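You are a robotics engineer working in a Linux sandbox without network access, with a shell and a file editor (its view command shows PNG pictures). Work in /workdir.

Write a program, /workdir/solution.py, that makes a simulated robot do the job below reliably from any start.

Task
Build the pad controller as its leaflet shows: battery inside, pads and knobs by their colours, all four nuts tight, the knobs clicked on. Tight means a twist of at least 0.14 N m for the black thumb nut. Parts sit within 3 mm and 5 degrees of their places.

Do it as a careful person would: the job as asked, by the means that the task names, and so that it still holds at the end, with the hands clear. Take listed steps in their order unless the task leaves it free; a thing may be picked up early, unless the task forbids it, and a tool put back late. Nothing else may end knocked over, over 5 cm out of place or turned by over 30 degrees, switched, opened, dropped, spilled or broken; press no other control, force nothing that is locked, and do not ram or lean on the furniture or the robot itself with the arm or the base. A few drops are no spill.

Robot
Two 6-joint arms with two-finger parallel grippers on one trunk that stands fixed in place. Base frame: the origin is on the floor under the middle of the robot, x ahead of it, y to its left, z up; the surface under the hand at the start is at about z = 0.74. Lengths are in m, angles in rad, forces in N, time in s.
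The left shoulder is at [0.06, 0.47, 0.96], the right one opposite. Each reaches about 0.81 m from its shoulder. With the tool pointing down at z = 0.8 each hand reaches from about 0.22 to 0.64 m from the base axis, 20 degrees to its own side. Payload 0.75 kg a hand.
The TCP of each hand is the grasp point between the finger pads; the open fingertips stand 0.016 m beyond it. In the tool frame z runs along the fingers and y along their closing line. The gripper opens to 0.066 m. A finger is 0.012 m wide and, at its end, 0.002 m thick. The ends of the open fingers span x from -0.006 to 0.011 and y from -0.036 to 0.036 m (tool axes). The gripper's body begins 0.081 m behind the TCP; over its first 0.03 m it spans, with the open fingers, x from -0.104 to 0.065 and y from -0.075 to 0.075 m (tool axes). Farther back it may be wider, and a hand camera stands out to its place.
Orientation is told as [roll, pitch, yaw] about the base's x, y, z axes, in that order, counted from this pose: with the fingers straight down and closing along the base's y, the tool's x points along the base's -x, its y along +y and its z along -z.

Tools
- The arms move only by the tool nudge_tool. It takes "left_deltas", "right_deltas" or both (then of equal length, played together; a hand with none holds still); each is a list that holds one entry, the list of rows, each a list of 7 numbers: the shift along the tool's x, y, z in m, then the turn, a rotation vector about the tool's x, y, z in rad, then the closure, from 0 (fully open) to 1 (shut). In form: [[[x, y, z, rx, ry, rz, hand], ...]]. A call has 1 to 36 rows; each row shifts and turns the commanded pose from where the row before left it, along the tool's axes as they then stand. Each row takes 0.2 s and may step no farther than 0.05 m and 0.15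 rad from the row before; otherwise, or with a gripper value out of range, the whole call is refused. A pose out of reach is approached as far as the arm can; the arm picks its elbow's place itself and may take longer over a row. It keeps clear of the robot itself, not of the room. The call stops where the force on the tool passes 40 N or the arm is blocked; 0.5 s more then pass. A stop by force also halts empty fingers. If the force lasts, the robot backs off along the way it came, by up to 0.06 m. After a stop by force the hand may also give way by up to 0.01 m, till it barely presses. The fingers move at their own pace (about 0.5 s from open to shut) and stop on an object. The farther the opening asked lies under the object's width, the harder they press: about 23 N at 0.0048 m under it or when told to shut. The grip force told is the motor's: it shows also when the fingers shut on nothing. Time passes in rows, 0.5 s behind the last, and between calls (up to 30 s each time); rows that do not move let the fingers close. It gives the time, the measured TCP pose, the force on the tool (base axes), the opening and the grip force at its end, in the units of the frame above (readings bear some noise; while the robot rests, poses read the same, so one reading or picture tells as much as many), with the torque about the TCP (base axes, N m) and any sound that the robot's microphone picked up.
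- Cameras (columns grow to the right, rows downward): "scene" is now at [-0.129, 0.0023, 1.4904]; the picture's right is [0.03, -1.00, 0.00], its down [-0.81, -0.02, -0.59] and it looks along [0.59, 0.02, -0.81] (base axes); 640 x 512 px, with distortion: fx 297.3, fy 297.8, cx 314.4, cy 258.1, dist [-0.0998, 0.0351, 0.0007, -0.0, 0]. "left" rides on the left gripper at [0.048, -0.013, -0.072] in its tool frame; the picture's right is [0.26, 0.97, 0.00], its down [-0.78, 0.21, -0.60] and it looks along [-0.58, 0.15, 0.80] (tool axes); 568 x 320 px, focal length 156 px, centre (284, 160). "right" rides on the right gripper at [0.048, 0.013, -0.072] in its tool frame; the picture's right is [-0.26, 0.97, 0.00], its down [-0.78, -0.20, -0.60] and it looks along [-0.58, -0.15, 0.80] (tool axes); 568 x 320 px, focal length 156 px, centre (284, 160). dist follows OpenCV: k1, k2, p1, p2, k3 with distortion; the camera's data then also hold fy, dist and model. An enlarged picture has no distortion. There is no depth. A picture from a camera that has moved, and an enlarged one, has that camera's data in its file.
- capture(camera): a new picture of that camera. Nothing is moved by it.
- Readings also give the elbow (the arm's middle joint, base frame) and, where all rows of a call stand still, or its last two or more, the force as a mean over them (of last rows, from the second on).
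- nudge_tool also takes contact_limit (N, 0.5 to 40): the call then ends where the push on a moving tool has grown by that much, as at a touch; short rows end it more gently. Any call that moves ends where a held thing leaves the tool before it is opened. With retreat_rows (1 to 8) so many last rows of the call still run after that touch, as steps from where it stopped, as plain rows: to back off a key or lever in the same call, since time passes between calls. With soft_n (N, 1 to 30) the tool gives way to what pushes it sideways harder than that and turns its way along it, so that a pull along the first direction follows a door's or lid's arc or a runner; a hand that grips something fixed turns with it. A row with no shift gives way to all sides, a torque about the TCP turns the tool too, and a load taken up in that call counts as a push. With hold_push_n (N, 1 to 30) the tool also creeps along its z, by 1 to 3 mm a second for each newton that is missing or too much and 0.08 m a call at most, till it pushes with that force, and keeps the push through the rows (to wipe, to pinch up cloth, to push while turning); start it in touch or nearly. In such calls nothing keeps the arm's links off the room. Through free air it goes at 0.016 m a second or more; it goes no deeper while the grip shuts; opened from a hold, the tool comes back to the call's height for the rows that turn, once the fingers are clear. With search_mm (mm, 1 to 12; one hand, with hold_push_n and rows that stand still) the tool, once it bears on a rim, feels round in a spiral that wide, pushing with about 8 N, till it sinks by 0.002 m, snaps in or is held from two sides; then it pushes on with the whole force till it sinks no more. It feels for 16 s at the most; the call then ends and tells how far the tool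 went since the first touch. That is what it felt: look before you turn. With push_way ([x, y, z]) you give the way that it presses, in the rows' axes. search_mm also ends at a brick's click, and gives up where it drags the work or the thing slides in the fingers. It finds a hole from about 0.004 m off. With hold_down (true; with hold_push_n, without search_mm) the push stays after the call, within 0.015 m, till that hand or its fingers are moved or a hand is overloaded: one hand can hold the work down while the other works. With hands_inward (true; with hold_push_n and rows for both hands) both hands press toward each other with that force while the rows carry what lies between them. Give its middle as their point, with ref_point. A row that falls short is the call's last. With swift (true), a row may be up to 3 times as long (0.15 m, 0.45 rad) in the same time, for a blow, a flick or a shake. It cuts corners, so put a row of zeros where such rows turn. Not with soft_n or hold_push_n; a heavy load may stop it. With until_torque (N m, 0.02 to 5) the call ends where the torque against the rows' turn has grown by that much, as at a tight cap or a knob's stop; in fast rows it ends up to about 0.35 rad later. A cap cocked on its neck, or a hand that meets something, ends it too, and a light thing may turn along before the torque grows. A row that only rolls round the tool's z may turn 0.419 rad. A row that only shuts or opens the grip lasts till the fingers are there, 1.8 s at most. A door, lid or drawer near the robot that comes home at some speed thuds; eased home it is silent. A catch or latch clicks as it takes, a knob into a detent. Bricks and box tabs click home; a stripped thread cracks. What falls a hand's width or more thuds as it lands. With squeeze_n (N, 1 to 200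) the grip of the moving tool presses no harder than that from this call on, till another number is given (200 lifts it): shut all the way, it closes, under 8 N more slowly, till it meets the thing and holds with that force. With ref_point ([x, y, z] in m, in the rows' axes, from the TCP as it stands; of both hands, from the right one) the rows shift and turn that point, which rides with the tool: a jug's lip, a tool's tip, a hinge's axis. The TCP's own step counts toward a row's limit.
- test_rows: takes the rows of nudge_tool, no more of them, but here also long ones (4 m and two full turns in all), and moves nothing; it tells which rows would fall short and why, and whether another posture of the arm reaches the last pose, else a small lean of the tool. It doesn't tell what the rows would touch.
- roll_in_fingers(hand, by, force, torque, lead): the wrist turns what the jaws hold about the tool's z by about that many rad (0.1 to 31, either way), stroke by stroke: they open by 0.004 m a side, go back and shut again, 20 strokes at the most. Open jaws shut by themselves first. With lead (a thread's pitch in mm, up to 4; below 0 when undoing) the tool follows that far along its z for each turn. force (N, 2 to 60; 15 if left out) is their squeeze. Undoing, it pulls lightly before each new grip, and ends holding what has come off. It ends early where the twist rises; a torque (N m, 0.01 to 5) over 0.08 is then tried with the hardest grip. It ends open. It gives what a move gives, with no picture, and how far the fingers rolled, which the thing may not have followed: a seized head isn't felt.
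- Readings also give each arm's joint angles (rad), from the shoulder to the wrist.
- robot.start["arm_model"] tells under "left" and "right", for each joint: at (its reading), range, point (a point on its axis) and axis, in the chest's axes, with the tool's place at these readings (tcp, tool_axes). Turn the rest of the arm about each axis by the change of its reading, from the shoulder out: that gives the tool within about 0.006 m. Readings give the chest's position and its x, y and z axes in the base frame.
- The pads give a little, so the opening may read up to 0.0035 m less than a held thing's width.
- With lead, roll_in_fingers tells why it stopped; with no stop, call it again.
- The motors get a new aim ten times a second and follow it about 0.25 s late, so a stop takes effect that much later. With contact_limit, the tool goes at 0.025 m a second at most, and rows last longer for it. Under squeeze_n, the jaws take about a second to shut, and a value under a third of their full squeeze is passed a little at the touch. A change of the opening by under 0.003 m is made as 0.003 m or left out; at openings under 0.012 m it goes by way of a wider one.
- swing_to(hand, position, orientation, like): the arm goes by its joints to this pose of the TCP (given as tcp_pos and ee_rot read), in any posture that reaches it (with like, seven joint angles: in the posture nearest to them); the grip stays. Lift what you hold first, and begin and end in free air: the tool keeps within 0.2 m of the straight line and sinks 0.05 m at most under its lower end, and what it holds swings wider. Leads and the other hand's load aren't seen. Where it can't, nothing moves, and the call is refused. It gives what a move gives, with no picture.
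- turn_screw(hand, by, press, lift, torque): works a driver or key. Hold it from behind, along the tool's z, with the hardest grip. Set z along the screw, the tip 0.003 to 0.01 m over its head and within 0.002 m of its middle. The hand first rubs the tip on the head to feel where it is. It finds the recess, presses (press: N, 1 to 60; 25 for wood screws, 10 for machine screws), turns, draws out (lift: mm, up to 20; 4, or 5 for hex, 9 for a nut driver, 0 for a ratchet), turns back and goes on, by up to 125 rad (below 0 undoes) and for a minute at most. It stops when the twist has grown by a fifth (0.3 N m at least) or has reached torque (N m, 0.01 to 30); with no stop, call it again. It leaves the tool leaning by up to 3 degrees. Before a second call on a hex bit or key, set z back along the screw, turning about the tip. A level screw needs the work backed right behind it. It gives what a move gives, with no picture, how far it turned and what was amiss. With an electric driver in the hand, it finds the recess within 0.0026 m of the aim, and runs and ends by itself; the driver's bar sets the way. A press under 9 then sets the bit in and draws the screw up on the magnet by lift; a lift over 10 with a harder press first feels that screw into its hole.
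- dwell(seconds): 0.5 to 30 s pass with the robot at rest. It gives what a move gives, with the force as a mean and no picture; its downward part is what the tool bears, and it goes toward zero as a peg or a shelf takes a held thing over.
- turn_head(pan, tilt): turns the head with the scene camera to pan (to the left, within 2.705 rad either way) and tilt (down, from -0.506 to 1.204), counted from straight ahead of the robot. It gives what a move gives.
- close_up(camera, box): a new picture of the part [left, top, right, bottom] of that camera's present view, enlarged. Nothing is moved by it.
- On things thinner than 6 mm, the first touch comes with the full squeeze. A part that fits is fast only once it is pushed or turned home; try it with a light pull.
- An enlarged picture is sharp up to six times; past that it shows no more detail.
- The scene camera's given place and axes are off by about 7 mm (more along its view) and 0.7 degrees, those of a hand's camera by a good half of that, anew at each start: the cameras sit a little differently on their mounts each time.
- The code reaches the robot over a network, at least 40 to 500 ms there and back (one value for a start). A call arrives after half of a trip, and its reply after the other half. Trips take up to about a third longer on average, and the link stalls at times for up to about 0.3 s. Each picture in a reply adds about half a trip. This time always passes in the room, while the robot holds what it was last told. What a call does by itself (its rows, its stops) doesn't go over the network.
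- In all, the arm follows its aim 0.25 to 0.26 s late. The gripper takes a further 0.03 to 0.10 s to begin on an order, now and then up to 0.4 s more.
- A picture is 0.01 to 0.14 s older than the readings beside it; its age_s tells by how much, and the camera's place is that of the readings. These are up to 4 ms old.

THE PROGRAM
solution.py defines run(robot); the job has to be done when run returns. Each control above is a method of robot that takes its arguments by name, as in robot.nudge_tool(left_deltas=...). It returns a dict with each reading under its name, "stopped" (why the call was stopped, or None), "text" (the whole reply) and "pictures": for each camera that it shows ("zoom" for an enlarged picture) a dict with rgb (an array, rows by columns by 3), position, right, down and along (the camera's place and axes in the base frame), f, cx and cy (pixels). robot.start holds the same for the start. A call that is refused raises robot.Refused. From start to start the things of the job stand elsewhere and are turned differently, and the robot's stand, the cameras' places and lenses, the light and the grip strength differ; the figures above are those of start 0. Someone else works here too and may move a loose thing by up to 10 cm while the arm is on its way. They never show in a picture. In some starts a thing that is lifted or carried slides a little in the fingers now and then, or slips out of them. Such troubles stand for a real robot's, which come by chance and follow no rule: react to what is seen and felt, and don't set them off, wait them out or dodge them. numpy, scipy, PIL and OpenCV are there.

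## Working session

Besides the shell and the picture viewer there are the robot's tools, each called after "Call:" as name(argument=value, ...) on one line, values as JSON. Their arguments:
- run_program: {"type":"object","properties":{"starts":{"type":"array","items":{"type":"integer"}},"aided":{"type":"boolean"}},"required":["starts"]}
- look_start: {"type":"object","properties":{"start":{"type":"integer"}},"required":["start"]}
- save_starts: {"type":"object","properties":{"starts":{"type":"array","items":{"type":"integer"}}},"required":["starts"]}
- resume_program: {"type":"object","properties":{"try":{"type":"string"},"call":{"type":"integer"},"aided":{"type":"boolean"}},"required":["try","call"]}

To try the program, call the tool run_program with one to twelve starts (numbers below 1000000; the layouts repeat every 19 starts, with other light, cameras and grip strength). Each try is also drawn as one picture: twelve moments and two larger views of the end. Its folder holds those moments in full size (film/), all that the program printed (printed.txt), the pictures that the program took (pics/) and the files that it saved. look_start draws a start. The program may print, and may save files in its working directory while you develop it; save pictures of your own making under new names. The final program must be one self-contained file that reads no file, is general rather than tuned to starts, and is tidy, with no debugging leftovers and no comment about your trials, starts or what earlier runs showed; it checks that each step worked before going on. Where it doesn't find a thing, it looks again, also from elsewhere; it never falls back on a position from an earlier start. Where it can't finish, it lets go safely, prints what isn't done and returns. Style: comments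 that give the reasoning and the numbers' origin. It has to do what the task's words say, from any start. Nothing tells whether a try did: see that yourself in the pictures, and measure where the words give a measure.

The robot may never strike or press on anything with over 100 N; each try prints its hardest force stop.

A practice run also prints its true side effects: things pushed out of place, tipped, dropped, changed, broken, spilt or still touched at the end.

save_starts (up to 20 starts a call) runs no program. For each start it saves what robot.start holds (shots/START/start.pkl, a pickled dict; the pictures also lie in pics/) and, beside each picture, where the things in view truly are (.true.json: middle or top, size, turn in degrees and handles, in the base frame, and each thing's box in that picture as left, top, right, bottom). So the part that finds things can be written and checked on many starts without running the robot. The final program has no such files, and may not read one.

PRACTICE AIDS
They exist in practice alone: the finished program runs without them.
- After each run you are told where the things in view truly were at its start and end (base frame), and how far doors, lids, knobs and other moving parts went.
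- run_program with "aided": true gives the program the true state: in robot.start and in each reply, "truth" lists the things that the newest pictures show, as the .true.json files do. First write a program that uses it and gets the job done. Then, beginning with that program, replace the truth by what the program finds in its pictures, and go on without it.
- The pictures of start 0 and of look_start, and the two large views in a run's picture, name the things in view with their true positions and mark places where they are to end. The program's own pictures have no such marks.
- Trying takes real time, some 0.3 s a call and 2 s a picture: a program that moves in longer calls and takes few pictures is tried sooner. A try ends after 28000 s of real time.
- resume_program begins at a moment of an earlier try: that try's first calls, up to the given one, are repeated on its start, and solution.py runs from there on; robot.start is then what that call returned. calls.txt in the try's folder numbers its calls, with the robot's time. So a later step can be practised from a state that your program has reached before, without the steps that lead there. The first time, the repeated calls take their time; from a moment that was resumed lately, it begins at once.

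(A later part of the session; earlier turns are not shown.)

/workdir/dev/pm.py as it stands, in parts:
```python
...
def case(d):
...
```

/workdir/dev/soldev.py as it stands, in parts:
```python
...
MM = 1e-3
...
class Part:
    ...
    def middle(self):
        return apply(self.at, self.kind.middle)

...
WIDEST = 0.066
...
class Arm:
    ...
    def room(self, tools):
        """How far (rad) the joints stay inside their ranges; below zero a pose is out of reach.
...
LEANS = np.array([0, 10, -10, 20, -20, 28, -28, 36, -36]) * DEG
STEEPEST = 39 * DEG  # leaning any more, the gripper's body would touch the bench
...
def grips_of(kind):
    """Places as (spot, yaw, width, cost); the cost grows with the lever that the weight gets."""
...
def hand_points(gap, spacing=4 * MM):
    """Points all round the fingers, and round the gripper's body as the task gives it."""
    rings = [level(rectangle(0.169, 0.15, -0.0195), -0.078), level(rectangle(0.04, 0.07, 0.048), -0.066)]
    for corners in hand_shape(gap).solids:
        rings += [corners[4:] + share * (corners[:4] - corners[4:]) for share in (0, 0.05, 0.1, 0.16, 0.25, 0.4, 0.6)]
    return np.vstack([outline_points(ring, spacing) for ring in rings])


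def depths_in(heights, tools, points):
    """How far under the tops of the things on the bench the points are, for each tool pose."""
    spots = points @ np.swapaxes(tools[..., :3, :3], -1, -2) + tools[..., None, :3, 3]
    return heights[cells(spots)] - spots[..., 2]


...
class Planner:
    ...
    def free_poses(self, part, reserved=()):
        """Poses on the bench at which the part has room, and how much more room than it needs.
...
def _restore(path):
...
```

```bash
cd /workdir && cat dev/src/60_arm.py
```

```text
# ---------------------------------------------------------------------------------------------
# An arm: where its tool truly is, how to get it somewhere despite soft joints, and its camera.
# ---------------------------------------------------------------------------------------------

# Links and joint ranges as robot.start['arm_model'] gives them; the upper arm is cranked.
UPPER_ARM, FOREARM, HAND, CRANK = 0.30585, 0.3, 0.1998, 0.19595
# The ranges are narrowed to leave room for corrections; a straight elbow could make none.
LOWEST = np.array([-1.9, -1.2, CRANK + 0.3, -1.4, 0.45, -2.85])
HIGHEST = np.array([1.9, 1.15, 2.8, 1.4, 2.1, 2.85])
STIFFNESS = np.array([200, 450, 400, 150, 110, 30])  # N m per rad, from pressing on the bench
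DOWNWARD = np.diag([-1.0, 1, -1])
WIDEST = 0.066
TIP = np.array([4, 0, 16]) * MM  # the middle of the fingers' ends, which lies off the roll axis
HEEL = np.array([-104, 0, -81]) * MM  # where the gripper's body stands out most
WIDE_FRAME = np.array([[50, -100, 20], [50, 100, 20], [-60, 0, 16]]) * MM  # a hand's view, less the fingers' roots
DECK_FRONT, DECK_TOP = 0.21, 0.83  # the trunk that the arms stand on, with the distance the robot keeps from it


class Trouble(Exception):
    """A step didn't go as planned. The job lets go, looks again and plans anew."""

    def __init__(self, what, weight=1):
        super().__init__(what)
        self.weight = weight  # more where trying again is less likely to help


def finger_shape(gap):
    """The fingers' last 40 mm, measured on the hand camera's pictures."""
    shape = Shape(0.8)
    for side in (-1, 1):
        shape.prism(rectangle(32.3, 15.6, 0.6, side * (gap / 2 / MM + 11.7)), -24, 16, 'black',
                    rectangle(10, 1.7, 4, side * (gap / 2 / MM + 0.8)), show='top side', crease=0.8)
    return shape


def hand_shape(gap):
    """The fingers at their full length, for what they hide."""
    shape = Shape()
    for side in (-1, 1):
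        shape.prism(rectangle(52, 30, -2, side * (gap / 2 / MM + 21)), -59, 16,
                    top=rectangle(10, 1.7, 4, side * (gap / 2 / MM + 0.8)))
    return shape


class Arm:
    def __init__(self, robot, side):
        self.robot, self.side = robot, side
        self.shoulder, self.sign = SHOULDERS[side], 1 if side == 'right' else -1
        self.camera = Camera(robot, side, robot.start)
        # Joint zeros, bending at shoulder and elbow, the arm's base as the head sees it, camera mount.
        self.errors = Estimate(np.concatenate([
            np.array([0.9, 0.7, 0.7, 2, 2, 2, 0.4, 0.4]) * DEG, np.sqrt(np.diag(spread([12, 12, 5], 0.15))),
            np.sqrt(np.diag(spread([3.5, 3.5, 7], 0.4)))]))
        self.closure = 0.0
        self.snaps = 0  # how many were heard
        self.read(robot.start)
        self.mount = inverse(self.forward(self.joints)) @ self.camera.start_pose
        self.aim = self.joints  # where the joints would be if nothing were in the way
        self.lean = np.zeros(6)  # -1 to 1: against which side of its friction each joint is driven
        self.command = self.command_for(self.aim)

    def read(self, reply):
        roll, pitch, yaw = reply[f'{self.side}_ee_rot']
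        told = pose(rot_z(yaw) @ rot_y(pitch) @ rot_x(roll) @ DOWNWARD, reply[f'{self.side}_tcp_pos'])
        self.joints = self.backward(told)  # finer than the joint readings themselves
        self.gap = reply[f'{self.side}_finger_gap']
        self.force = np.array(reply[f'{self.side}_contact_force'])
        self.torque = np.array(reply[f'{self.side}_torque'])
        self.snaps += 'snap' in str(reply.get('heard'))
        return reply

    def forward(self, q):
        waist = rot_z(self.sign * q[0])
        forearm = waist @ rot_y(q[1] + q[2])
        hand = forearm @ rot_z(self.sign * q[3]) @ rot_y(q[4]) @ rot_z(self.sign * q[5])
        return pose(hand, self.shoulder + UPPER_ARM * (waist @ rot_y(q[1] + CRANK))[:, 2]
                    + FOREARM * forearm[:, 2] + HAND * hand[:, 2])

    def backward(self, tools):
        """The elbow-up joints for any array of tool poses; out of reach, the elbow is all but straight."""
        along = tools[..., :3, 2]
        wrist = tools[..., :3, 3] - HAND * along - self.shoulder
        outward = unit(wrist * [1, 1, 0])
        cosine = (dot(wrist, wrist) - UPPER_ARM ** 2 - FOREARM ** 2) / (2 * UPPER_ARM * FOREARM)
        bend = np.arccos(np.clip(cosine, -1, 0.995))
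        lift = (np.arctan2(dot(wrist, outward), wrist[..., 2])
                - np.arctan2(FOREARM * np.sin(bend), UPPER_ARM + FOREARM * np.cos(bend)))
        forearm = outward * np.sin(lift + bend)[..., None] + UP * np.cos(lift + bend)[..., None]
        sideways = cross(UP, outward)
        return np.stack([
            self.sign * np.arctan2(outward[..., 1], outward[..., 0]), lift - CRANK, bend + CRANK,
            self.sign * np.arctan2(dot(along, sideways), dot(along, cross(sideways, forearm))),
            np.arccos(np.clip(dot(along, forearm), -1, 1)),
            self.sign * np.arctan2(dot(tools[..., :3, 1], forearm), -dot(tools[..., :3, 0], forearm))], -1)

    def misreading(self, q, errors):
        return errors[:6] + self.load(q) * [0, errors[6], errors[7], 0, 0, 0]

    @staticmethod
    def load(q):
        """The arm's own weight on shoulder and elbow, as shares of that at full stretch."""
        load = np.zeros_like(q)
        load[..., 2] = np.sin(q[..., 1] + q[..., 2])
        load[..., 1] = 0.52 * np.sin(q[..., 1] + CRANK) + 0.48 * load[..., 2]
        return load

    def base(self, errors):
        return moved(pose(at=self.shoulder), errors[8:14]) @ pose(at=-self.shoulder)

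    def tool_at(self, q, errors=None):
        errors = self.errors.value if errors is None else errors
        return self.base(errors) @ self.forward(q + self.misreading(q, errors))

    def joints_for(self, tools):
        """The joint readings at which the tool truly has these poses."""
        q = self.backward(inverse(self.base(self.errors.value)) @ tools)
        return q - self.misreading(q - self.misreading(q, self.errors.value), self.errors.value)

    def room(self, tools):
        """How far (rad) the joints stay inside their ranges; below zero a pose is out of reach.

        The gripper's distance from the deck counts as well, with 0.2 rad for a centimetre.
        """
        q = self.joints_for(tools)
        heel = tools[..., :3, :3] @ HEEL + tools[..., :3, 3]
        clear = np.maximum(heel[..., 0] - DECK_FRONT, heel[..., 2] - DECK_TOP)
        return np.minimum(np.minimum(q - LOWEST, HIGHEST - q).min(-1), 20 * clear)

    @property
    def tool(self):
        return self.tool_at(self.joints)

    @property
    def rolled(self):
        return self.sign * self.aim[5]

    def eye_in_hand(self, errors):
        return moved(self.mount, errors[14:])

    def eye(self, errors):
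        return self.tool_at(self.joints, errors) @ self.eye_in_hand(errors)

    def view(self, points):
        return self.camera.view(self.eye(self.errors.value), points)

    @property
    def cover(self):
        return hand_shape(self.gap), self.tool, 0.7 * MM

    def command_for(self, q):
        """The pose to ask for so that the joints come to rest at q.

        Each joint sags under the arm's weight and trails by its friction; both were measured by
        driving the joints to and fro.
        """
        load = self.load(q)
        sag = load * [0, 0.025, 0.0077, 0, 0, 0]
        friction = np.abs(load) * [0, 0.018, 0.0075, 0, 0, 0] + [0.0027, 0, 0, 0.0025, 0.0033, 0.0023]
        return self.forward(q - sag + self.lean * friction)

    def follow(self, path, learn=1.0):
        """Go through a list of joint readings, one each 0.2 s.

        The share `learn` of what the joints then fall short of is added to later moves. In touch
        with something that must be none, since it would only press harder.
        """
        rows = []
        for q in path:
            # A joint that isn't to move is left in the middle of its friction, where it stays put.
            self.lean, self.aim = np.clip(0.7 * self.lean + (q - self.aim) / 0.0008, -1, 1), q
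            rows += self.rows_to_aim()
        self.send(rows)
        self.aim = self.aim + learn * (self.joints - self.aim)
        self.command = self.command_for(self.aim)

    def rows_to_aim(self):
        last, self.command = self.command, self.command_for(self.aim)
        whole = twist_between(last, self.command)
        pieces = 1 + int(max(norm(whole[:3]) / 0.049, norm(whole[3:]) / 0.149))  # a row's limits
        stops = [moved(last, whole * k / pieces) for k in range(pieces + 1)]
        return [twist_between(a, b).tolist() for a, b in zip(stops, stops[1:])]

    def send(self, rows):
        for first in range(0, len(rows), 36):
            deltas = [[[*row, self.closure] for row in rows[first:first + 36]]]
            reply = self.read(self.robot.nudge_tool(**{f'{self.side}_deltas': deltas}))
            if reply['stopped']:  # the robot then takes the measured pose for its command
                self.aim, self.lean, self.command = self.joints, np.zeros(6), self.forward(self.joints)
                raise Trouble(f"the {self.side} arm {reply['stopped'].split(';')[0]}")

    def relax(self):
        """Stop pressing, and stay here."""
        self.aim, self.lean = self.joints, np.zeros(6)
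        self.send(self.rows_to_aim())

    def roll(self, angle):
        """Turn the last joint alone, which may go faster than the others."""
        count = 1 + int(abs(angle) / 0.415)
        self.aim = self.aim + [0, 0, 0, 0, 0, self.sign * angle]
        self.command = self.command @ upright(0, 0, 0, angle)
        self.send([[0, 0, 0, 0, 0, float(angle) / count]] * count)

    def push(self, force, touch):
        """Aim so far past the joints' readings at the touch that their springs press straight down with this force."""
        heights = np.array([apply(self.tool_at(touch + step), TIP)[2] for step in 1e-5 * np.eye(7, 6)])
        torques = -force * (heights[:6] - heights[6]) / 1e-5
        self.follow(np.linspace(self.aim, touch + torques / STIFFNESS, 4)[1:], learn=0)

    def line(self, a, b, speed=0.15):
        """Joints along a straight line between two tool poses, setting off and arriving gently."""
        qa, qb = self.joints_for(a), self.joints_for(b)
        count = 1 + int(max(norm(b[:3, 3] - a[:3, 3]) / (0.2 * speed), np.abs(qb - qa)[3:].max() / 0.1))
        share = np.arange(1, count + 1)[:, None] / count
        share = (share + share * share * (3 - 2 * share)) / 2
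        tools = a + share[:, None] * (b - a)
        tools[:, :3, 2] = unit(tools[:, :3, 2])
        path = self.joints_for(tools)
        path[:, 5:] = qa[5] + share * (qb[5] - qa[5])  # the roll can't pass its stop
        return list(path)

    def move(self, *goals, speed=0.15, learn=1.0):
        stops = [self.tool_at(self.aim), *goals]
        self.follow([q for a, b in zip(stops, goals) for q in self.line(a, b, speed)], learn)

    def settle(self, goal, tolerance, points=(TIP,), least=1):
        """Go to a pose and correct until the tool's `points` are there; height matters less.

        Each move lands some 0.7 mm off by chance, so the corrections are averaged.
        """
        for count in range(1, 8):
            self.move(goal, speed=0.06, learn=max(1 / count, 0.35) if least > 1 or count > 1 else 0.7)
            miss = norm((apply(self.tool, points) - apply(goal, points)) * [1, 1, 0.3]).max()
            if miss < tolerance and count >= least:
                break
        return miss

    def open_to(self, gap):
        """Takes effect with the next move."""
        self.closure = float(np.clip(1 - gap / WIDEST, 0, 1))

    def fingers_to(self, gap):
        self.open_to(gap)
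        self.send([[0] * 6])

    def learn_fingers(self):
        """Find where the camera sits from where it sees the fingers.

        Their glossy inner faces can pass for background, so two openings have to agree.
        """
        noise, fits = spread(0.1, 0.4), []
        doubt = self.errors.doubt(self.eye_in_hand, pose()) + 4 * noise
        for gap in (0.055, 0.03, 0.042):
            self.fingers_to(gap)
            view = self.camera.view(self.eye_in_hand(self.errors.value), level(rectangle(0.04, gap + 0.045), TIP[2]))
            found = fit(view, finger_shape(self.gap), pose(), doubt, budget=20000, tries=12)
            if found.support > 0.8:
                for other in fits:
                    if norm(apply(found.at, TIP) - apply(other.at, TIP)) < 0.9 * MM:
                        return all(self.errors.learn(self.eye_in_hand, pose(), one, noise) for one in (other, found))
                fits.append(found)
        return False

    def learn_joints(self, shape, at):
        """Find how the joints misread from how the camera sees a thing that the head has located."""
        view = self.view(apply(self.tool, WIDE_FRAME))
        noise = spread(0.6, 0.15)
        doubt = self.errors.doubt(self.eye, at) + 9 * noise
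        found = fit(view, shape, at, doubt, [self.cover], 8000)
        for share in (0.25, 0.06):
            if found.support < 0.8:
                found = fit(view, shape, found.at, share * doubt, [self.cover], 8000)
        return found.support > 0.6 and self.errors.learn(self.eye, at, found, noise)
```

```bash
cd /workdir && cat dev/src/70_bench.py && sed -n 1,149p dev/src/30_parts.py | grep -n "tipped\|toppled\|proper\|class \|def " 
```

```text
# ---------------------------------------------------------------------------------------------
# What is where, as the head camera sees it. The head stays still, so its frame is the world's.
# ---------------------------------------------------------------------------------------------

class Slot:
    """A part's place in the case, with heights (mm) of its underside.

    It sits at `z`, first meets something at `entry` and is taken down by hand to `let_go`, or to
    no more than `enough` over that.
    """

    def __init__(self, kind, spot, z, entry, let_go, enough):
        self.kind, self.enough = kind, enough * MM
        self.entry, self.let_go = (entry - z) * MM, (let_go - z) * MM
        self.at = pose(at=np.array([*spot, z]) * MM)
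        self.filled = None  # the pose in the case of the part that was seen to sit here
        self.done = False  # a nut has also to be tight, and a knob to have clicked


def leaflet():
    """The steps in their order.

    The battery goes a little toward its plain end, so that its terminals clear the bay's wall. Pads
    slide down their domes alone. The plate drops the last bit: the pads leave the fingers no room.
    """
    return ([Slot(BATTERY, (0.6, 0), FLOOR_TOP, BAY_TOP, FLOOR_TOP, 3),
             Slot(BOARD, (0, 0), POST_TOP, STUD_TOP, POST_TOP, 3)]
            + [Slot(PADS[colour], spot, BOARD_TOP, BOARD_TOP + 6, BOARD_TOP, 3)
               for colour, spot in zip(PAD_COLOURS, SWITCHES)]
            + [Slot(PLATE, (0, 0), WALL_TOP, STUD_TOP, STUD_TOP - 6, 2.5)]
            + [Slot(NUT, spot, PLATE_TOP, STUD_TOP, STUD_TOP - 6, 2) for spot in STUDS]
            + [Slot(KNOBS[colour], spot, PLATE_TOP + 0.5, SHAFT_TOP, SHAFT_TOP - 7.5, 3.5)
               for colour, spot in zip(KNOB_COLOURS, SHAFTS)])


class Bench:
    def __init__(self, robot):
        robot.turn_head(pan=0, tilt=0.88)  # puts the kit in the middle of the picture
        self.head = Camera(robot, 'scene', robot.capture(camera='scene'))
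        self.errors = Estimate(np.sqrt(np.diag(spread([6, 6, 12], 0.6))))
        self.slots = leaflet()
        self.case, self.loose = Part(CASE, upright(2, 0, TABLE)), []  # nowhere, till it is seen
        self.case.lost = True
        self.missed = collections.defaultdict(list)  # by kind, where parts went missing
        self.ground = self.clutter = np.zeros(PLAN_SIZE, bool)

    def eye(self, errors):
        return moved(self.head.start_pose, errors)

    def view(self, points, margin=0.0):
        return self.head.view(self.eye(self.errors.value), framed(points, margin))

    @property
    def parts(self):
        return [self.case, *self.loose]

    @property
    def to_do(self):
        return [slot for slot in self.slots if not slot.done]

    @property
    def layers(self):
        """The case and what is in it, as (kind, pose in the case)."""
        return [(CASE, pose())] + [(slot.kind, slot.filled) for slot in self.slots if slot.filled is not None]

    @property
    def small_parts(self):
        mounted = [Part(kind, self.case.at @ at) for kind, at in self.layers]
        return [part for part in self.loose + mounted if not part.kind.large]

    def missing(self):
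        """The kinds of the parts that are neither in the case nor known to lie anywhere."""
        wanted = collections.Counter(slot.kind for slot in self.slots if slot.filled is None)
        return list(wanted - collections.Counter(part.kind.proper for part in self.loose))

    def fill(self, slot, at):
        """Note that a part sits at this pose in the case, or with None that it doesn't.

        The parts have some play, so the case goes by the edges of its topmost large part alone.
        """
        slot.filled, slot.done = at, False
        top = [kind for kind, _ in self.layers if kind.large][-1]
        self.case.shape = Shape(top.shape.spacing)
        for kind, where in self.layers:
            self.case.shape.add(kind.shape, where, kind is top)

    def find_large(self, plan, kind, places=()):
        """Look at the given places, then wherever the plan shows something like the part."""
        shape, (top, offset) = kind.shape, (kind, pose())
        if kind is CASE:
            shape, (top, offset) = self.case.shape, [layer for layer in self.layers if layer[0].large][-1]
        guesses = plan.large_guesses(top, TABLE + offset[2, 3] if kind is CASE else STAND_TOP)
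        for guess in itertools.chain(places, (guess @ inverse(offset) for guess in guesses)):
            tilt = 0.3 if kind is CASE else 6
            ray = np.append(unit(apply(inverse(guess), plan.eye)), np.zeros(3))
            doubt = (self.errors.doubt(self.eye, guess) + spread([3, 3, 0.5], [tilt, tilt, 3])
                     + np.outer(ray, ray) * (0.002 if kind is CASE else 0.02) ** 2)
            view = self.view(apply(guess, kind.corners), 0.012)
            at = fit(view, shape, guess, doubt, budget=5000).at
            found = fit(view, shape, plan.gold_end_first(at) if top is CASE else at, spread(1.5, 0.7))
            if found.support > 0.62:
                return found
        return None

    def level_head(self, plan):
        """The case and the plate on its stand lie level at known heights: that sets the camera right."""
        for kind, z in ((CASE, TABLE), (PLATE, STAND_TOP)):
            found = self.find_large(plan, kind)
            if found:
                self.errors.learn(self.eye, upright(*found.at[:2, 3], z, yaw_of(found.at)), found,
                                  spread([100, 100, 0.3], [0.05, 0.05, 30]))
        for view in plan.views:
            view.at = self.eye(self.errors.value)
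        return Plan(plan.views)

    def survey(self):
        plan = Plan([self.view(level(rectangle(0.64, 0.42, 0.52, y), TABLE)) for y in (0.36, -0.36, 0)])
        first = not self.ground.any()
        if first:
            plan = self.level_head(plan)
        for part in self.loose:
            if part.lost:
                self.missed[part.kind.proper].insert(0, part.middle)
        before, self.loose = [part for part in self.loose if not part.lost], []
        for kind in (kind for kind in self.missing() if kind.large):
            found = self.find_large(plan, kind, [part.at for part in before if part.kind is kind])
            if found:
                self.loose.append(Part(kind, found.at))
                self.find_case_under(self.loose[-1])
        if self.case.lost or not any(map(self.is_on_case, self.loose)):
            found = self.find_large(plan, CASE, [self.case.at] if self.case.at[0, 3] < 1 else [])
            self.case.lost = not found
            if not found:
                self.loose = before
                return
            self.case.at = found.at
        for part in plan.small_parts([kind for kind in self.missing() if not kind.large], self.parts):
            stayed = any(old.kind is part.kind and norm(old.middle - part.middle) < 6 * MM for old in before)
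            if not stayed and any(norm(spot - part.middle) < 6 * MM for spot in self.missed[part.kind]):
                continue  # a hand has found nothing of use there, so this is left to a closer search
            if not first and not stayed and part.kind in self.missing():  # it may have fallen any way up
                part = self.identify(self.view([part.middle], 0.025), self.covers(), part.kind, part.middle) or part
            self.note(part)
        for part in before:  # what is hidden from the head is taken to be where it was last seen
            self.note(part)
        self.map_ground(plan)
        self.inspect()

    def find_case_under(self, sheet):
        """A sheet lies level at about its seat's height only with the studs through it, so it shows where they are."""
        under = sheet.at @ inverse(next(slot.at for slot in self.slots if slot.kind is sheet.kind))
        square = tilt_of(under) < 4 * DEG and abs(wrap(yaw_of(under) - yaw_of(self.case.at))) < 20 * DEG
        if square and -4 * MM < under[2, 3] - TABLE < 9 * MM and self.is_on_case(sheet):
            self.case.at, self.case.lost = upright(*under[:2, 3], TABLE, yaw_of(under)), False

    def note(self, part):
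        if part.kind.proper in self.missing() and self.is_new(part):
            self.loose.append(part)

    def is_new(self, part):
        """What seems to lie on top of a part of its own colour is that part."""
        return all(norm((part.middle - other.middle) * [1, 1, other.kind.colour != part.kind.colour]) > 12 * MM
                   for other in self.small_parts)

    def is_on_case(self, part):
        beyond = np.abs(apply(inverse(self.case.at), part.middle)[:2]) - CASE.size[:2] / 2
        return beyond.max() < part.kind.size[1] / 2 - 7 * MM

    def covers(self):
        return [(part.shape, part.at, MM) for part in self.parts]

    def inspect(self):
        """A part that the head misses in the case counts as loose there, so that a hand will have a look."""
        slots = [slot for slot in self.slots if slot.filled is not None and not slot.kind.large]
        view = self.view(self.case.corners) if slots else None
        for slot in slots:
            home = self.case.at @ slot.filled
            covers = [(kind.shape, self.case.at @ at, MM) for kind, at in self.layers if at is not slot.filled]
            covers += self.covers()[1:]
            if (Outline(view, slot.kind.shape, home, covers).length > 0.03
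                    and fit(view, slot.kind.shape, home, spread(0.8, [0.5, 0.5, 2]), covers).support < 0.55):
                self.fill(slot, None)
                self.note(Part(slot.kind, home))

    def map_ground(self, plan):
        """Sort the bench into ground, which is free but for the kit's parts, and other people's things."""
        bare = plan.bare(self.parts)
        top = paint(np.zeros(PLAN_SIZE, np.uint8), PLAN_POINTS[bare], 1) > 0
        sheets = [part for part in self.loose if part.kind.large]
        standing = [part for part in self.parts if part not in sheets]
        ground = np.uint8(bare | plan.blot(standing, 7 * MM))
        self.ground = top & (cv2.morphologyEx(ground, cv2.MORPH_CLOSE, disc(5 * MM)) > 0)
        self.clutter = top & ~self.ground & ~plan.blot(sheets, 4 * MM)

    def heights(self, without, margin):
        """The plan of how high things reach, widened by a margin."""
        floor = TABLE + 0.02 * self.clutter  # stands and piano keys are no higher
        return cv2.dilate(relief([part for part in self.parts if part is not without], floor), disc(margin))

    def likely_spots(self, view, covers, colour):
        """Where a view shows this colour, a small part's half height over the bench or the case."""
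        heights = cv2.morphologyEx(relief([self.case], TABLE), cv2.MORPH_OPEN, disc(4 * MM))  # nothing stays on a pin
        spots = np.dstack([PLAN_POINTS, cv2.dilate(heights, disc(4 * MM)) + 8 * MM])[::3, ::3].reshape(-1, 3)
        eye = view.at[:3, 3]
        spots = spots[view.contains(view.project(spots)) & within_reach(spots)]
        for shape, at, _ in covers:
            spots = spots[~shape.hides(apply(inverse(at), spots), apply(inverse(at), eye))]
        if not len(spots):
            return
        rings = level(np.vstack([circle(9)[::3] * size for size in (0.6, 1.3, 2.2, 5)]), 0) * MM
        tones = tone(view.sample(view.project(spots[:, None] + rings)))
        greyest = np.argsort(norm(tones[:, 0, 1:]))[:1 + len(spots) // 2]
        tones -= np.median(tones[greyest, 0], 0)
        dark = ramp(tones[..., 0], 0, -0.5) * ramp(norm(tones[..., 1:]), 0.35, 0.22)
        match = (dark if colour == 'black' else hue_match(tones, colour, 16)).reshape(-1, 4, 8).mean(2)
        score = (match[:, 1] > 0.3) * (1 + match @ [0.3, 0.4, 0.3, -0.7])
        known = [part.middle for part in self.small_parts if part.kind.colour == colour]
        for _ in range(60):
            for point in known:
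                score[norm(cross(spots - eye, unit(point - eye))) < 13 * MM] = 0
            if not score.any():
                return
            known = [spots[score.argmax()]]
            yield known[0]

    def identify(self, view, covers, kind, spot):
        """The small part that a view shows at a spot, lying any way up and on anything, or None."""
        rough = spot[2] > TABLE + 10 * MM
        tilt, tried, turned = 0.2 + 8 * rough, [], 0.0
        floor = spot[2] - 8 * MM if rough else TABLE
        for shift in (4, 1.5):  # the second round starts all shapes from the first one's best match
            for lying in [kind] + [other for other in TOPPLED if other.proper is kind]:
                doubt = spread([shift, shift, 0.2 + 3 * rough], [tilt, tilt, 8 * (not lying.round)])
                for yaw in np.arange(0, 360 / lying.turns, 30) * DEG:
                    guess = upright(*spot[:2], floor, turned + yaw)
                    tried.append((fit(view, lying.shape, guess, doubt, covers, 2000, min(lying.turns, 4)), lying))
            found, lying = max(tried, key=lambda pair: pair[0].merit)
            part = Part(lying, found.tempered, found.support)
            spot, turned = part.middle, yaw_of(part.at)
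            if found.support < 0.62:
                return None
        return part if found.support > 0.76 and found.length > 0.042 and self.is_new(part) else None
21:def pin_shape(length, colour, spacing):
27:def case_shape():
49:def board_shape():
66:def plate_shape():
79:def battery_shape():
86:def pad_shape(colour):
91:def nut_shape():
99:def knob_shape(colour):
107:class Kind:
110:    def __init__(self, name, colour, shape, size, turns=1):
118:        self.proper = self  # the same part the right way up
120:    def __str__(self):
124:class Toppled(Kind):
127:    def __init__(self, proper, degrees):
128:        def lying(angle):
129:            turn = rot_y(angle * DEG) @ rot_z(90 * DEG * (proper is BATTERY))
130:            points = np.vstack(proper.shape.solids) @ turn.T
134:        super().__init__(proper.name, proper.colour, Shape(proper.shape.spacing).add(proper.shape, rest), size / MM,
135:                         proper.turns if degrees == 180 else 1)
136:        self.proper = proper
138:        self.tipped = lying(max(degrees - 72, 0))[0] @ inverse(rest)
```

```bash
cd /workdir && ls keep/ && ls keep/046_start240 | head -8 && ls keep/046_start240/state* | tail -5; grep -n -i "trouble" keep/046_start240/trace.txt | head -20 | cut -c1-170
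```

```text
045_start221
045_start232
046_start240
046_start243
046_start245
232a.png
ends045.png
calls.txt
film
film.png
fits.pkl
log.pkl
pics
printed.txt
solution.py
keep/046_start240/state_1733_slot19.pkl
keep/046_start240/state_1739_slot19.pkl
keep/046_start240/state_1745_slot19.pkl
keep/046_start240/state_1751_slot19.pkl
keep/046_start240/state_1757_slot19.pkl
69:  58    102     TROUBLE sight the orange knob is not where it was
614: 598    753   TROUBLE is_seated the nut is not at its place
638: 609    774   TROUBLE sight the nut is not where it was
645: 613    781   TROUBLE sight the nut is not where it was
704: 647    888   TROUBLE sight the nut is not where it was
830: 658    946   TROUBLE sight the nut is not where it was
1199: 979   1337   TROUBLE is_seated the nut is not at its place
1845:1645   2109   TROUBLE is_seated the orange knob is not at its place
1872:1654   2121   TROUBLE sight the orange knob is not where it was
1886:1660   2135   TROUBLE sight the orange knob is not where it was
```

```bash
cd /workdir && sed -n '1845,2000p' keep/046_start240/trace.txt | grep -v " fit " | cut -c1-190 | head -60; sed -n 120,149p dev/src/30_parts.py; grep -n "_restore" -A22 dev/soldev.py | head -60
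```

```text
1645   2109   TROUBLE is_seated the orange knob is not at its place
1645   2109 > let_go 
1645   2109   > look_round 
1646   2114     > survey 
1650   2114         fit#390 find_large s0.85 L1797 d[ 0.5  0.  -0.6 -0.2  0.1  0. ]
1650   2114         fit#390 find_large s0.85 L1797 d[-0. -0.  0. -0.  0.  0.]
1651   2114         fit#391 inspect s1.00 L62 d[ 0.3  0.6  0.3 -0.1 -0.5 -0.5]
1651   2114         fit#391 inspect s0.98 L66 d[-0.1 -0.8  0.3  0.3  0.6 -0.9]
1651   2114         fit#391 inspect s0.97 L64 d[-0.7 -0.3  0.1  0.6 -0.3  0.3]
1651   2114         fit#391 inspect s0.97 L66 d[-0.4 -0.   0.3  0.7 -0.5 -0.6]
1651   2114         fit#391 inspect s1.00 L63 d[-0.2 -0.4  0.3  0.1  0.7  0.4]
1651   2114         fit#391 inspect s0.98 L66 d[ 0.5 -0.5  0.1  0.2  0.6 -0.3]
1651   2114         fit#391 inspect s0.98 L66 d[-0.7 -0.1  0.3  0.7 -0.3 -0.6]
1651   2114         fit#391 inspect s0.92 L65 d[-0.3 -0.5  0.2  0.7 -0.5 -0.7]
1651   2114         fit#391 inspect s0.86 L99 d[ 0.1 -0.3  0.3 -0.4  0.2  0.1]
1651   2114         fit#391 inspect s0.88 L110 d[-0.1 -0.5 -0.1  0.6 -0.5 -0. ]
1651   2114         fit#391 inspect s0.86 L109 d[-0.5 -0.5  0.2  0.5 -0.3  0.5]
1651   2114         fit#391 inspect s0.87 L109 d[-0.2 -0.1  0.3 -0.2 -0.6 -0.5]
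1651   2114         fit#391 inspect s0.93 L67 d[ 0.3  0.  -0.2 -0.1 -0.   0.2]
1651   2114         fit#391 inspect s0.91 L80 d[ 0.3  0.1 -0.1 -0.1 -0.   0. ]
1651   2114         fit#391 inspect s0.92 L68 d[-0.3  0.3 -0.2  0.2  0.1 -0.1]
1651   2114         fit#391 inspect s0.89 L79 d[-0.1  0.3 -0.2  0.  -0.1  0.5]
1651   2114     survey  = None case(362.3 -40.0 1.3 y-79.4 t0.1) [5 calls] [1.1 cpu]
1651   2114 STEP 19 slot orange knob [58. 45.]
1651   2114 > hunt orange knob
1652   2114   identify . . orange knob arr(3,) = orange knob/15(470.2 -77.6 0.0 y75.3 t0.0)   
1654   2121     fit#393 sight s0.00 L0 d[0. 0. 0. 0. 0. 0.]
1654   2121   TROUBLE sight the orange knob is not where it was
1654   2121   identify . . orange knob arr(3,) = None   
1654   2121   identify . . orange knob arr(3,) = None   
1654   2121   identify . . orange knob arr(3,) = None   
1656   2127   identify . . orange knob arr(3,) = None   
1656   2127   identify . . orange knob arr(3,) = None   
1656   2127   identify . . orange knob arr(3,) = None   
1656   2127   identify . . orange knob arr(3,) = None   
1657   2127   identify . . orange knob arr(3,) = None   
1657   2127   identify . . orange knob arr(3,) = None   
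1657   2127   identify . . orange knob arr(3,) = None   
1657   2127   identify . . orange knob arr(3,) = None   
1658   2127   identify . . orange knob arr(3,) = orange knob/15(470.2 -77.5 0.0 y74.1 t0.0)   
1660   2135     fit#397 sight s0.00 L0 d[0. 0. 0. 0. 0. 0.]
1660   2135   TROUBLE sight the orange knob is not where it was
1660   2135   identify . . orange knob arr(3,) = None   
1660   2135   identify . . orange knob arr(3,) = None   
1660   2135   identify . . orange knob arr(3,) = None   
1662   2140   identify . . orange knob arr(3,) = None   
1662   2140   identify . . orange knob arr(3,) = None   
1662   2140   identify . . orange knob arr(3,) = None   
1662   2140   identify . . orange knob arr(3,) = None   
1663   2140   identify . . orange knob arr(3,) = None   
1663   2140   identify . . orange knob arr(3,) = None   
1663   2140   identify . . orange knob arr(3,) = None   
1663   2140   identify . . orange knob arr(3,) = None   
1664   2140   identify . . orange knob arr(3,) = None   
1664   2140   identify . . orange knob arr(3,) = None   
1664   2140   identify . . orange knob arr(3,) = None   
1664   2140   identify . . orange knob arr(3,) = None   
1665   2140   identify . . orange knob arr(3,) = None   
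1665   2140   identify . . orange knob arr(3,) = None   
1665   2140   identify . . orange knob arr(3,) = None   
    def __str__(self):
        return f'{self.colour} {self.name}' if self.name in ('pad', 'knob') else self.name


class Toppled(Kind):
    """A small part that has fallen over by some degrees about its y, as a kind of its own."""

    def __init__(self, proper, degrees):
        def lying(angle):
            turn = rot_y(angle * DEG) @ rot_z(90 * DEG * (proper is BATTERY))
            points = np.vstack(proper.shape.solids) @ turn.T
            return pose(turn, -points.min(0) - np.ptp(points, axis=0) * [0.5, 0.5, 0]), np.ptp(points, axis=0)

        rest, size = lying(degrees)
        super().__init__(proper.name, proper.colour, Shape(proper.shape.spacing).add(proper.shape, rest), size / MM,
                         proper.turns if degrees == 180 else 1)
        self.proper = proper
        # Leaning first one way and then the other, a hand tips it so far that it falls on its next face.
        self.tipped = lying(max(degrees - 72, 0))[0] @ inverse(rest)


CASE = Kind('case', 'black', case_shape(), (200, 144, STUD_TOP))
BOARD = Kind('board', 'green', board_shape(), (190, 134, 21))
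PLATE = Kind('plate', 'white', plate_shape(), (200, 144, PLATE_THICKNESS))
BATTERY = Kind('battery', 'navy', battery_shape(), (48, 26, 17))
NUT = Kind('nut', 'black', nut_shape(), (21, 21, 15), 12)
PADS = {colour: Kind('pad', colour, pad_shape(colour), (26, 26, 15), 4) for colour in set(PAD_COLOURS)}
KNOBS = {colour: Kind('knob', colour, knob_shape(colour), (15, 15, 17), 12) for colour in set(KNOB_COLOURS)}
TOPPLED = [Toppled(NUT, 45), Toppled(BATTERY, 90),
           *(Toppled(kind, degrees) for kind in (NUT, *PADS.values(), *KNOBS.values()) for degrees in (90, 180))]
2461:def _restore(path):
2462-    job=Job.__new__(Job); job.__dict__.update(_U(open(path,'rb')).load())
2463-    old=job.bench.slots; job.bench.slots=leaflet()
2464-    for a,b in zip(old,job.bench.slots):
2465-        b.__dict__.update({k:v for k,v in a.__dict__.items() if k in('filled','done')})
2466-        if b.filled is not None: b.filled=b.at; b.done=b.done or not b.kind.round
2467-    for arm in job.arms: arm.__dict__.setdefault('snaps',0); arm.__dict__.setdefault('command',arm.command_for(arm.aim))
2468-    for p in job.bench.parts: p.__dict__.setdefault('origin',p.at)
2469-    job.bench.__dict__.setdefault('missed',collections.defaultdict(list,{k:[v] for k,v in job.bench.__dict__.get('last_seen',{}).items()}))
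2470-    s=job.bench.slots[0]; d=s.done; job.bench.fill(s,s.filled); s.done=d; return job
2471-class _Stop(Exception): pass
2472-_step=Job.step
2473-def _saving_step(self):
2474-    k=self.bench.slots.index(self.bench.to_do[0]) if self.bench.to_do else 20; _log('STEP',k,self.bench.to_do and _s(self.bench.to_do[0]))
2475-    with open(f'state_{_D.n:04d}_slot{k}.pkl','wb') as f: _P(f).dump(self.__dict__)
2476-    if k>=STOP_AT: raise _Stop()
2477-    return _step(self)
2478-Job.step=_saving_step
2479-_run=run
2480-def run(robot):
2481-    _D.txt=open('trace.txt','w'); _D.fits=open('fits.pkl','wb'); _D.keys=set(robot.start); _D.robot=robot=_Rec(robot); t=time.time()
2482-    try:
2483-        if RESUME:
2484:            _D.n=int(os.path.basename(RESUME).split('_')[1]); job=_restore(RESUME)
2485-            (globals().get('experiment') or Job.build)(job)
2486-        else: _run(robot)
2487-    except _Stop: pass
2488-    except Exception: _log(traceback.format_exc()); print(traceback.format_exc()[-700:])
2489-    print(f'calls {_D.n} pics {_D.pic} real {time.time()-t:.0f} cpu {time.process_time():.0f}')
```

View /workdir/keep/046_start240/film.png

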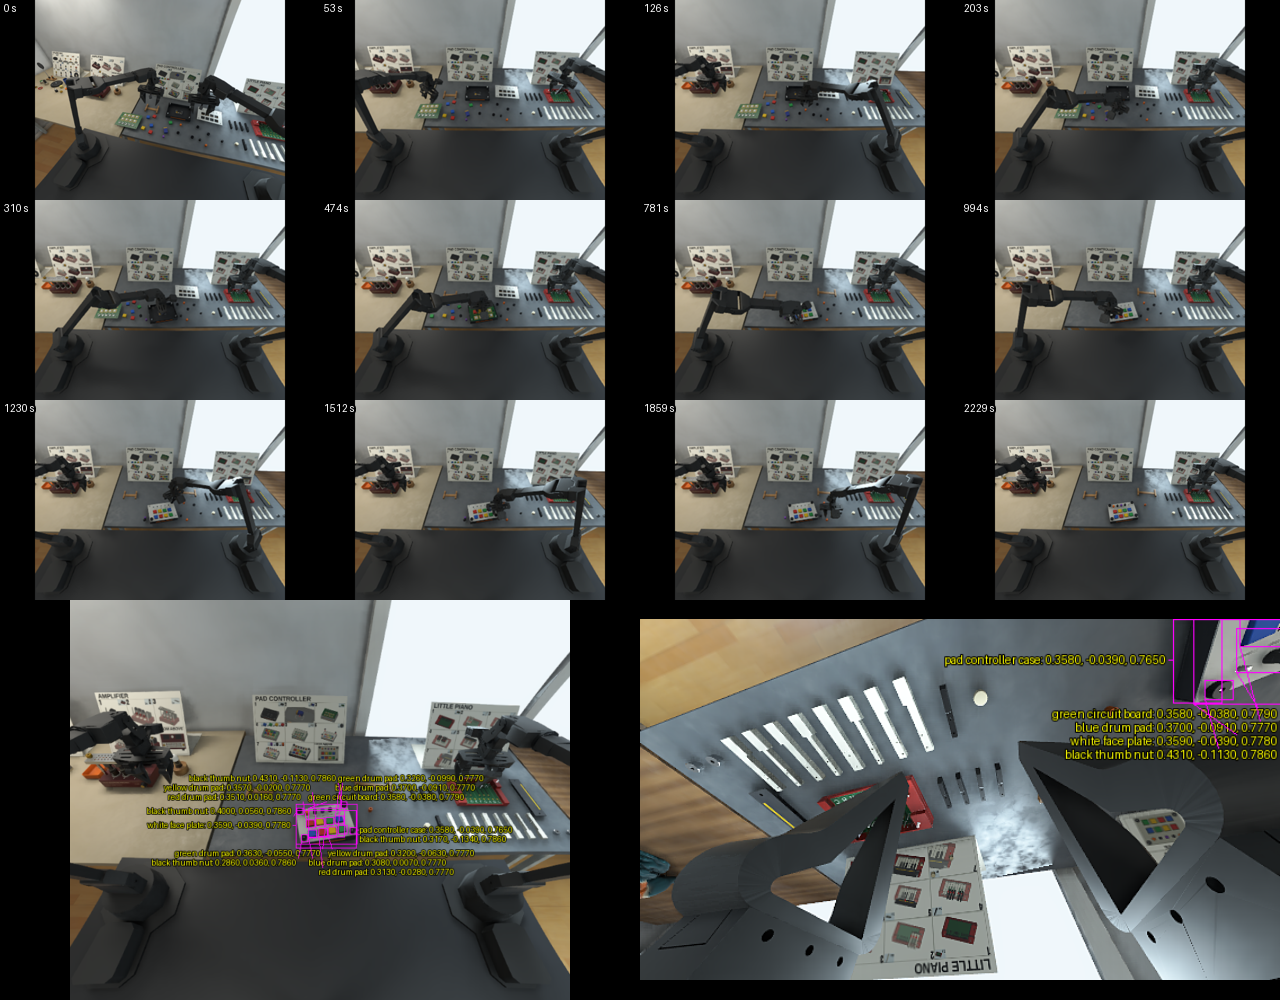

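```bash
cd /workdir && sed -n '1930,2400p' keep/046_start240/trace.txt | grep -v "fit#\|= None  " | cut -c1-190 | head -24; cat > /tmp/t240.py <<'E'
import sys; sys.path.insert(0,'dev')
import soldev as S, numpy as np
from soldev import *
job=S._restore('keep/046_start240/state_1739_slot19.pkl')
b=job.bench; P=job.planner
print([(str(p.kind),p.kind.size,p.middle.round(3),p.lost) for p in b.loose], b.case.middle)
part=b.loose[0]
poses,spare=P.free_poses(part); print(len(poses), poses[:,:2,3].min(0),poses[:,:2,3].max(0))
poses=poses@part.kind.tipped; grips=grips_of(part.kind)
heights=b.heights(part,5*MM)
for arm in job.arms:
  for g in grips:
    if abs(g.lean)==LEANS.max():
      tools=poses@g.tool
      able=(arm.room(tools)>0.2); st=(tools[:,2,2]<-np.cos(STEEPEST))
      d=[depths_in(heights,tools[k],hand_points(WIDEST)).max() for k in np.flatnonzero(able&st)]
      print(arm.side,round(g.lean,2),able.sum(),st.sum(),(able&st).sum(),np.round(np.min(d)*1000,1) if d else None)
E
python /tmp/t240.py
```

```text
1686   2184   lower right (440.1 -232.7 17.6 y-89.9 t36.2) = 1.67 F[-5.4 -3.3  8.3] tool(440.9 -232.3 19.2 y-89.5 t36.5) [2 calls] 
1688   2185   fingers_to 24.80 = None gap 25.0 tool(441.8 -231.9 19.5 y-89.2 t36.7)  
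1690   2188   fingers_to 66.00 = None gap 65.9 tool(442.0 -231.7 59.5 y-89.2 t36.7)  
1690   2188 > look_round 
1691   2193   > survey 
1696   2193     identify . . orange knob arr(3,) = orange knob/17(442.8 -224.9 -0.0 y0.0 t0.0)   
1697   2193   survey  = None case(362.3 -40.1 1.3 y-79.4 t0.1); orange knob/17(442.8 -224.9 -0.0 y0.0 t0.0) [6 calls] [1.8 cpu]
1697   2193 > let_go 
1697   2193   > look_round 
1697   2193     > survey 
1702   2193       identify . . orange knob arr(3,) = orange knob/17(442.8 -224.9 -0.0 y0.0 t0.0)   
1703   2193     survey  = None case(362.3 -40.1 1.3 y-79.4 t0.1); orange knob/17(442.8 -224.9 -0.0 y0.0 t0.0) [6 calls] [1.7 cpu]
1703   2193 STEP 19 slot orange knob [58. 45.]
1703   2193 > let_go 
1703   2193   > look_round 
1703   2193     > survey 
1708   2193       identify . . orange knob arr(3,) = orange knob/17(443.0 -224.8 -0.0 y0.0 t0.0)   
1709   2193     survey  = None case(362.3 -40.1 1.2 y-79.4 t0.1); orange knob/17(443.0 -224.8 -0.0 y0.0 t0.0) [6 calls] [1.6 cpu]
1709   2193 STEP 19 slot orange knob [58. 45.]
1709   2193 > let_go 
1709   2193   > look_round 
1709   2193     > survey 
1714   2193       identify . . orange knob arr(3,) = orange knob/17(443.0 -224.8 -0.0 y0.0 t0.0)   
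1715   2193     survey  = None case(362.3 -40.1 1.3 y-79.4 t0.1); orange knob/17(443.0 -224.8 -0.0 y0.0 t0.0) [6 calls] [1.7 cpu]Traceback (most recent call last):
  File "/tmp/t240.py", line 4, in <module>
    job=S._restore('keep/046_start240/state_1739_slot19.pkl')
  File "/workdir/dev/soldev.py", line 2462, in _restore
    job=Job.__new__(Job); job.__dict__.update(_U(open(path,'rb')).load())
                                              ~~~~~~~~~~~~~~~~~~~~~~~~^^
  File "/workdir/dev/soldev.py", line 2460, in persistent_load
    def persistent_load(s,i): return _D.robot if i=='robot' else _KINDS[i[2:]] if i[0]=='k' else _KINDS[i[2:]].shape if i[0]=='s' else globals()[i[2:]]
                                     ^^^^^^^^
AttributeError: '_Dev' object has no attribute 'robot'
```

```bash
cd /workdir && sed -i 's/^job=S._restore/S._D.robot=None\njob=S._restore/' /tmp/t240.py && python /tmp/t240.py; ls keep/046_start240/pics | tail -8; sed -n '1900,1932p' keep/046_start240/trace.txt | grep -v "= None  " | cut -c1-170
```

```text
[('orange knob', array([0., 0., 0.]), array([ 0.4, -0.2,  0.7]), False)] [ 0.4 -0.   0.8]
393 [ 0.3 -0.5] [0.6 0.3]
left 0.63 1 393 1 22.1
left -0.63 0 0 0 None
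left 0.63 1 393 1 25.4
left -0.63 0 0 0 None
left 0.63 2 393 2 4.9
left -0.63 0 0 0 None
right 0.63 3 393 3 19.3
right -0.63 0 0 0 None
right 0.63 2 393 2 22.6
right -0.63 0 0 0 None
right 0.63 4 393 4 15.9
right -0.63 0 0 0 None
963_zoom.json
963_zoom.png
973_zoom.json
973_zoom.png
974_zoom.json
974_zoom.png
999_zoom.json
999_zoom.png
1670   2157   identify . . orange knob arr(3,) = orange knob/15(438.0 -73.2 39.2 y-99.6 t2.5)   
1672   2162     fit#405 sight s0.83 L57 d[ 1.3 -0.1 -1.3 -0.9 -6.  -1.2]
1672   2162   sight right orange knob/15(438.0 -73.2 39.2 y-99.6 t2.5) = None (437.8 -74.0 38.3 y-100.5 t1.3) true-est [-3.9  1.9  0.2] y-12.0 t90  
1672   2162 next_move orange knob/15(437.8 -74.0 38.3 y-100.5 t1.3) (440.0 -212.8 8.1 y90.0 t72.0) False = move right c2.4 lean-36 at[-2.4  0.   6.4] gy180 ->(440.0 -212.
1672   2162 > pick orange knob/15(437.8 -74.0 38.3 y-100.5 t1.3) move right c2.4 lean-36 at[-2.4  0.   6.4] gy180 ->(440.0 -212.8 8.1 y90.0 t72.0)
1674   2167     fit#406 sight s0.91 L86 d[ 1.9 -0.4  1.3  1.2 -4.2 -1.5]
1674   2167   sight right orange knob/15(437.8 -74.0 38.3 y-100.5 t1.3) = None (437.1 -75.2 39.3 y-101.8 t4.0) true-est [-3.3  2.7 -0.8] y-12.0 t90  
1676   2169   settle (436.7 -77.5 77.3 y78.1 t32.0) 1.80 = 1.15  [2 calls] 
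1677   2170   settle (436.7 -77.5 65.3 y78.1 t32.0) 1.20 = 1.02   
1679   2172   fingers_to 0 = None gap 13.8 tool(436.5 -77.0 61.3 y78.1 t31.9)  
1681   2173     fit#407 sight_load s0.93 L52 d[ 0.8 -0.   0.2 -0.   0.3 -0.2]
1681   2173   sight_load right = None held tip-in-part [-3.1 -0.   6.6] up-in-tool [-35.8  -0.2] gap 13.8 true-est [-3.8  2.6 -1.3] y-11.0 t90  
1681   2173 > set_down right (440.0 -212.8 8.1 y90.0 t72.0)
1683   2181     fit#408 sight_load s0.91 L55 d[ 1.  -0.1  0.5 -0.1 -0.2 -0.3]
1683   2181   sight_load right = None held tip-in-part [-3.2 -0.   6.5] up-in-tool [-35.8  -0.2] gap 13.8 true-est [-2.7  1.2 -1.8] y143.0 t158  
1684   2182   settle (440.1 -232.7 21.6 y-89.9 t36.2) 2.00 = 1.34   
1686   2184   lower right (440.1 -232.7 17.6 y-89.9 t36.2) = 1.67 F[-5.4 -3.3  8.3] tool(440.9 -232.3 19.2 y-89.5 t36.5) [2 calls] 
1688   2185   fingers_to 24.80 = None gap 25.0 tool(441.8 -231.9 19.5 y-89.2 t36.7)  
1690   2188   fingers_to 66.00 = None gap 65.9 tool(442.0 -231.7 59.5 y-89.2 t36.7)  
```

```bash
cd /workdir && grep -n "TROUBLE" keep/046_start243/trace.txt | cut -c1-140 | tail -18; n=$(grep -n "doesn't go in" keep/046_start243/trace.txt | head -1 | cut -d: -f1); awk -v n=$n 'NR<n' keep/046_start243/trace.txt | grep -n "> pick\|is_seated" | tail -4 | cut -c1-200
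```

```text
847: 896   1128   TROUBLE sight the nut is not where it was
1407:1486   1778   TROUBLE mount the orange knob doesn't go in
1413:1489   1782     TROUBLE sight_load the orange knob is not in the fingers as it should be
1415:1494   1787     TROUBLE settle the right arm stopped in row 1 (right hand): the force on the tool passed its limit at 45 N (the reading
1421:1497   1790     TROUBLE sight_load the orange knob is not in the fingers as it should be
1423:1501   1795     TROUBLE settle the right arm stopped in row 1 (right hand): the force on the tool passed its limit at 40 N (the reading
1429:1504   1798     TROUBLE sight_load the orange knob is not in the fingers as it should be
1431:1509   1803     TROUBLE settle the right arm stopped in row 1 (right hand): the force on the tool passed its limit at 40 N (the reading
1439:1516   1811     TROUBLE settle the right arm stopped in row 1 (right hand): the force on the tool passed its limit at 40 N (the reading
1447:1524   1819     TROUBLE settle the right arm stopped in row 1 (right hand): the force on the tool passed its limit at 40 N (the reading
1455:1530   1825     TROUBLE settle the right arm stopped in row 1 (right hand): the force on the tool passed its limit at 40 N (the reading
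1463:1538   1834     TROUBLE settle the right arm stopped in row 1 (right hand): the force on the tool passed its limit at 44 N (the reading
1471:1546   1842     TROUBLE settle the right arm stopped in row 1 (right hand): the force on the tool passed its limit at 45 N (the reading
1479:1553   1849     TROUBLE settle the right arm stopped in row 1 (right hand): the force on the tool passed its limit at 40 N (the reading
1487:1560   1856     TROUBLE settle the right arm stopped in row 1 (right hand): the force on the tool passed its limit at 41 N (the reading
1493:1563   1859     TROUBLE sight_load the orange knob is not in the fingers as it should be
1495:1568   1865     TROUBLE settle the right arm stopped in row 1 (right hand): the force on the tool passed its limit at 40 N (the reading
1507:1578   1874     TROUBLE sight the orange knob is not where it was
1227:1263   1580     fit#283 is_seated s0.10 L91 d[-0.8  0.8 -2.2 -0.1 -0.1 -0. ]
1228:1263   1580     fit#283 is_seated s0.66 L59 d[  9.6   4.2 -10.4 -18.4   5.2  -0.1]
1229:1263   1580   is_seated right orange knob(346.8 -80.8 48.3 y-80.7 t0.3) (343.6 -84.0 41.0 y-80.8 t0.1) = False (349.5 -90.6 39.0 y-81.0 t17.9)   
1231:1263   1580 > pick orange knob(349.5 -90.6 39.0 y-81.0 t17.9) move right c0.8 lean-10 at[0.7 0.  4.4] gy0 ->(343.6 -84.0 38.7 y-80.8 t0.1)
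```

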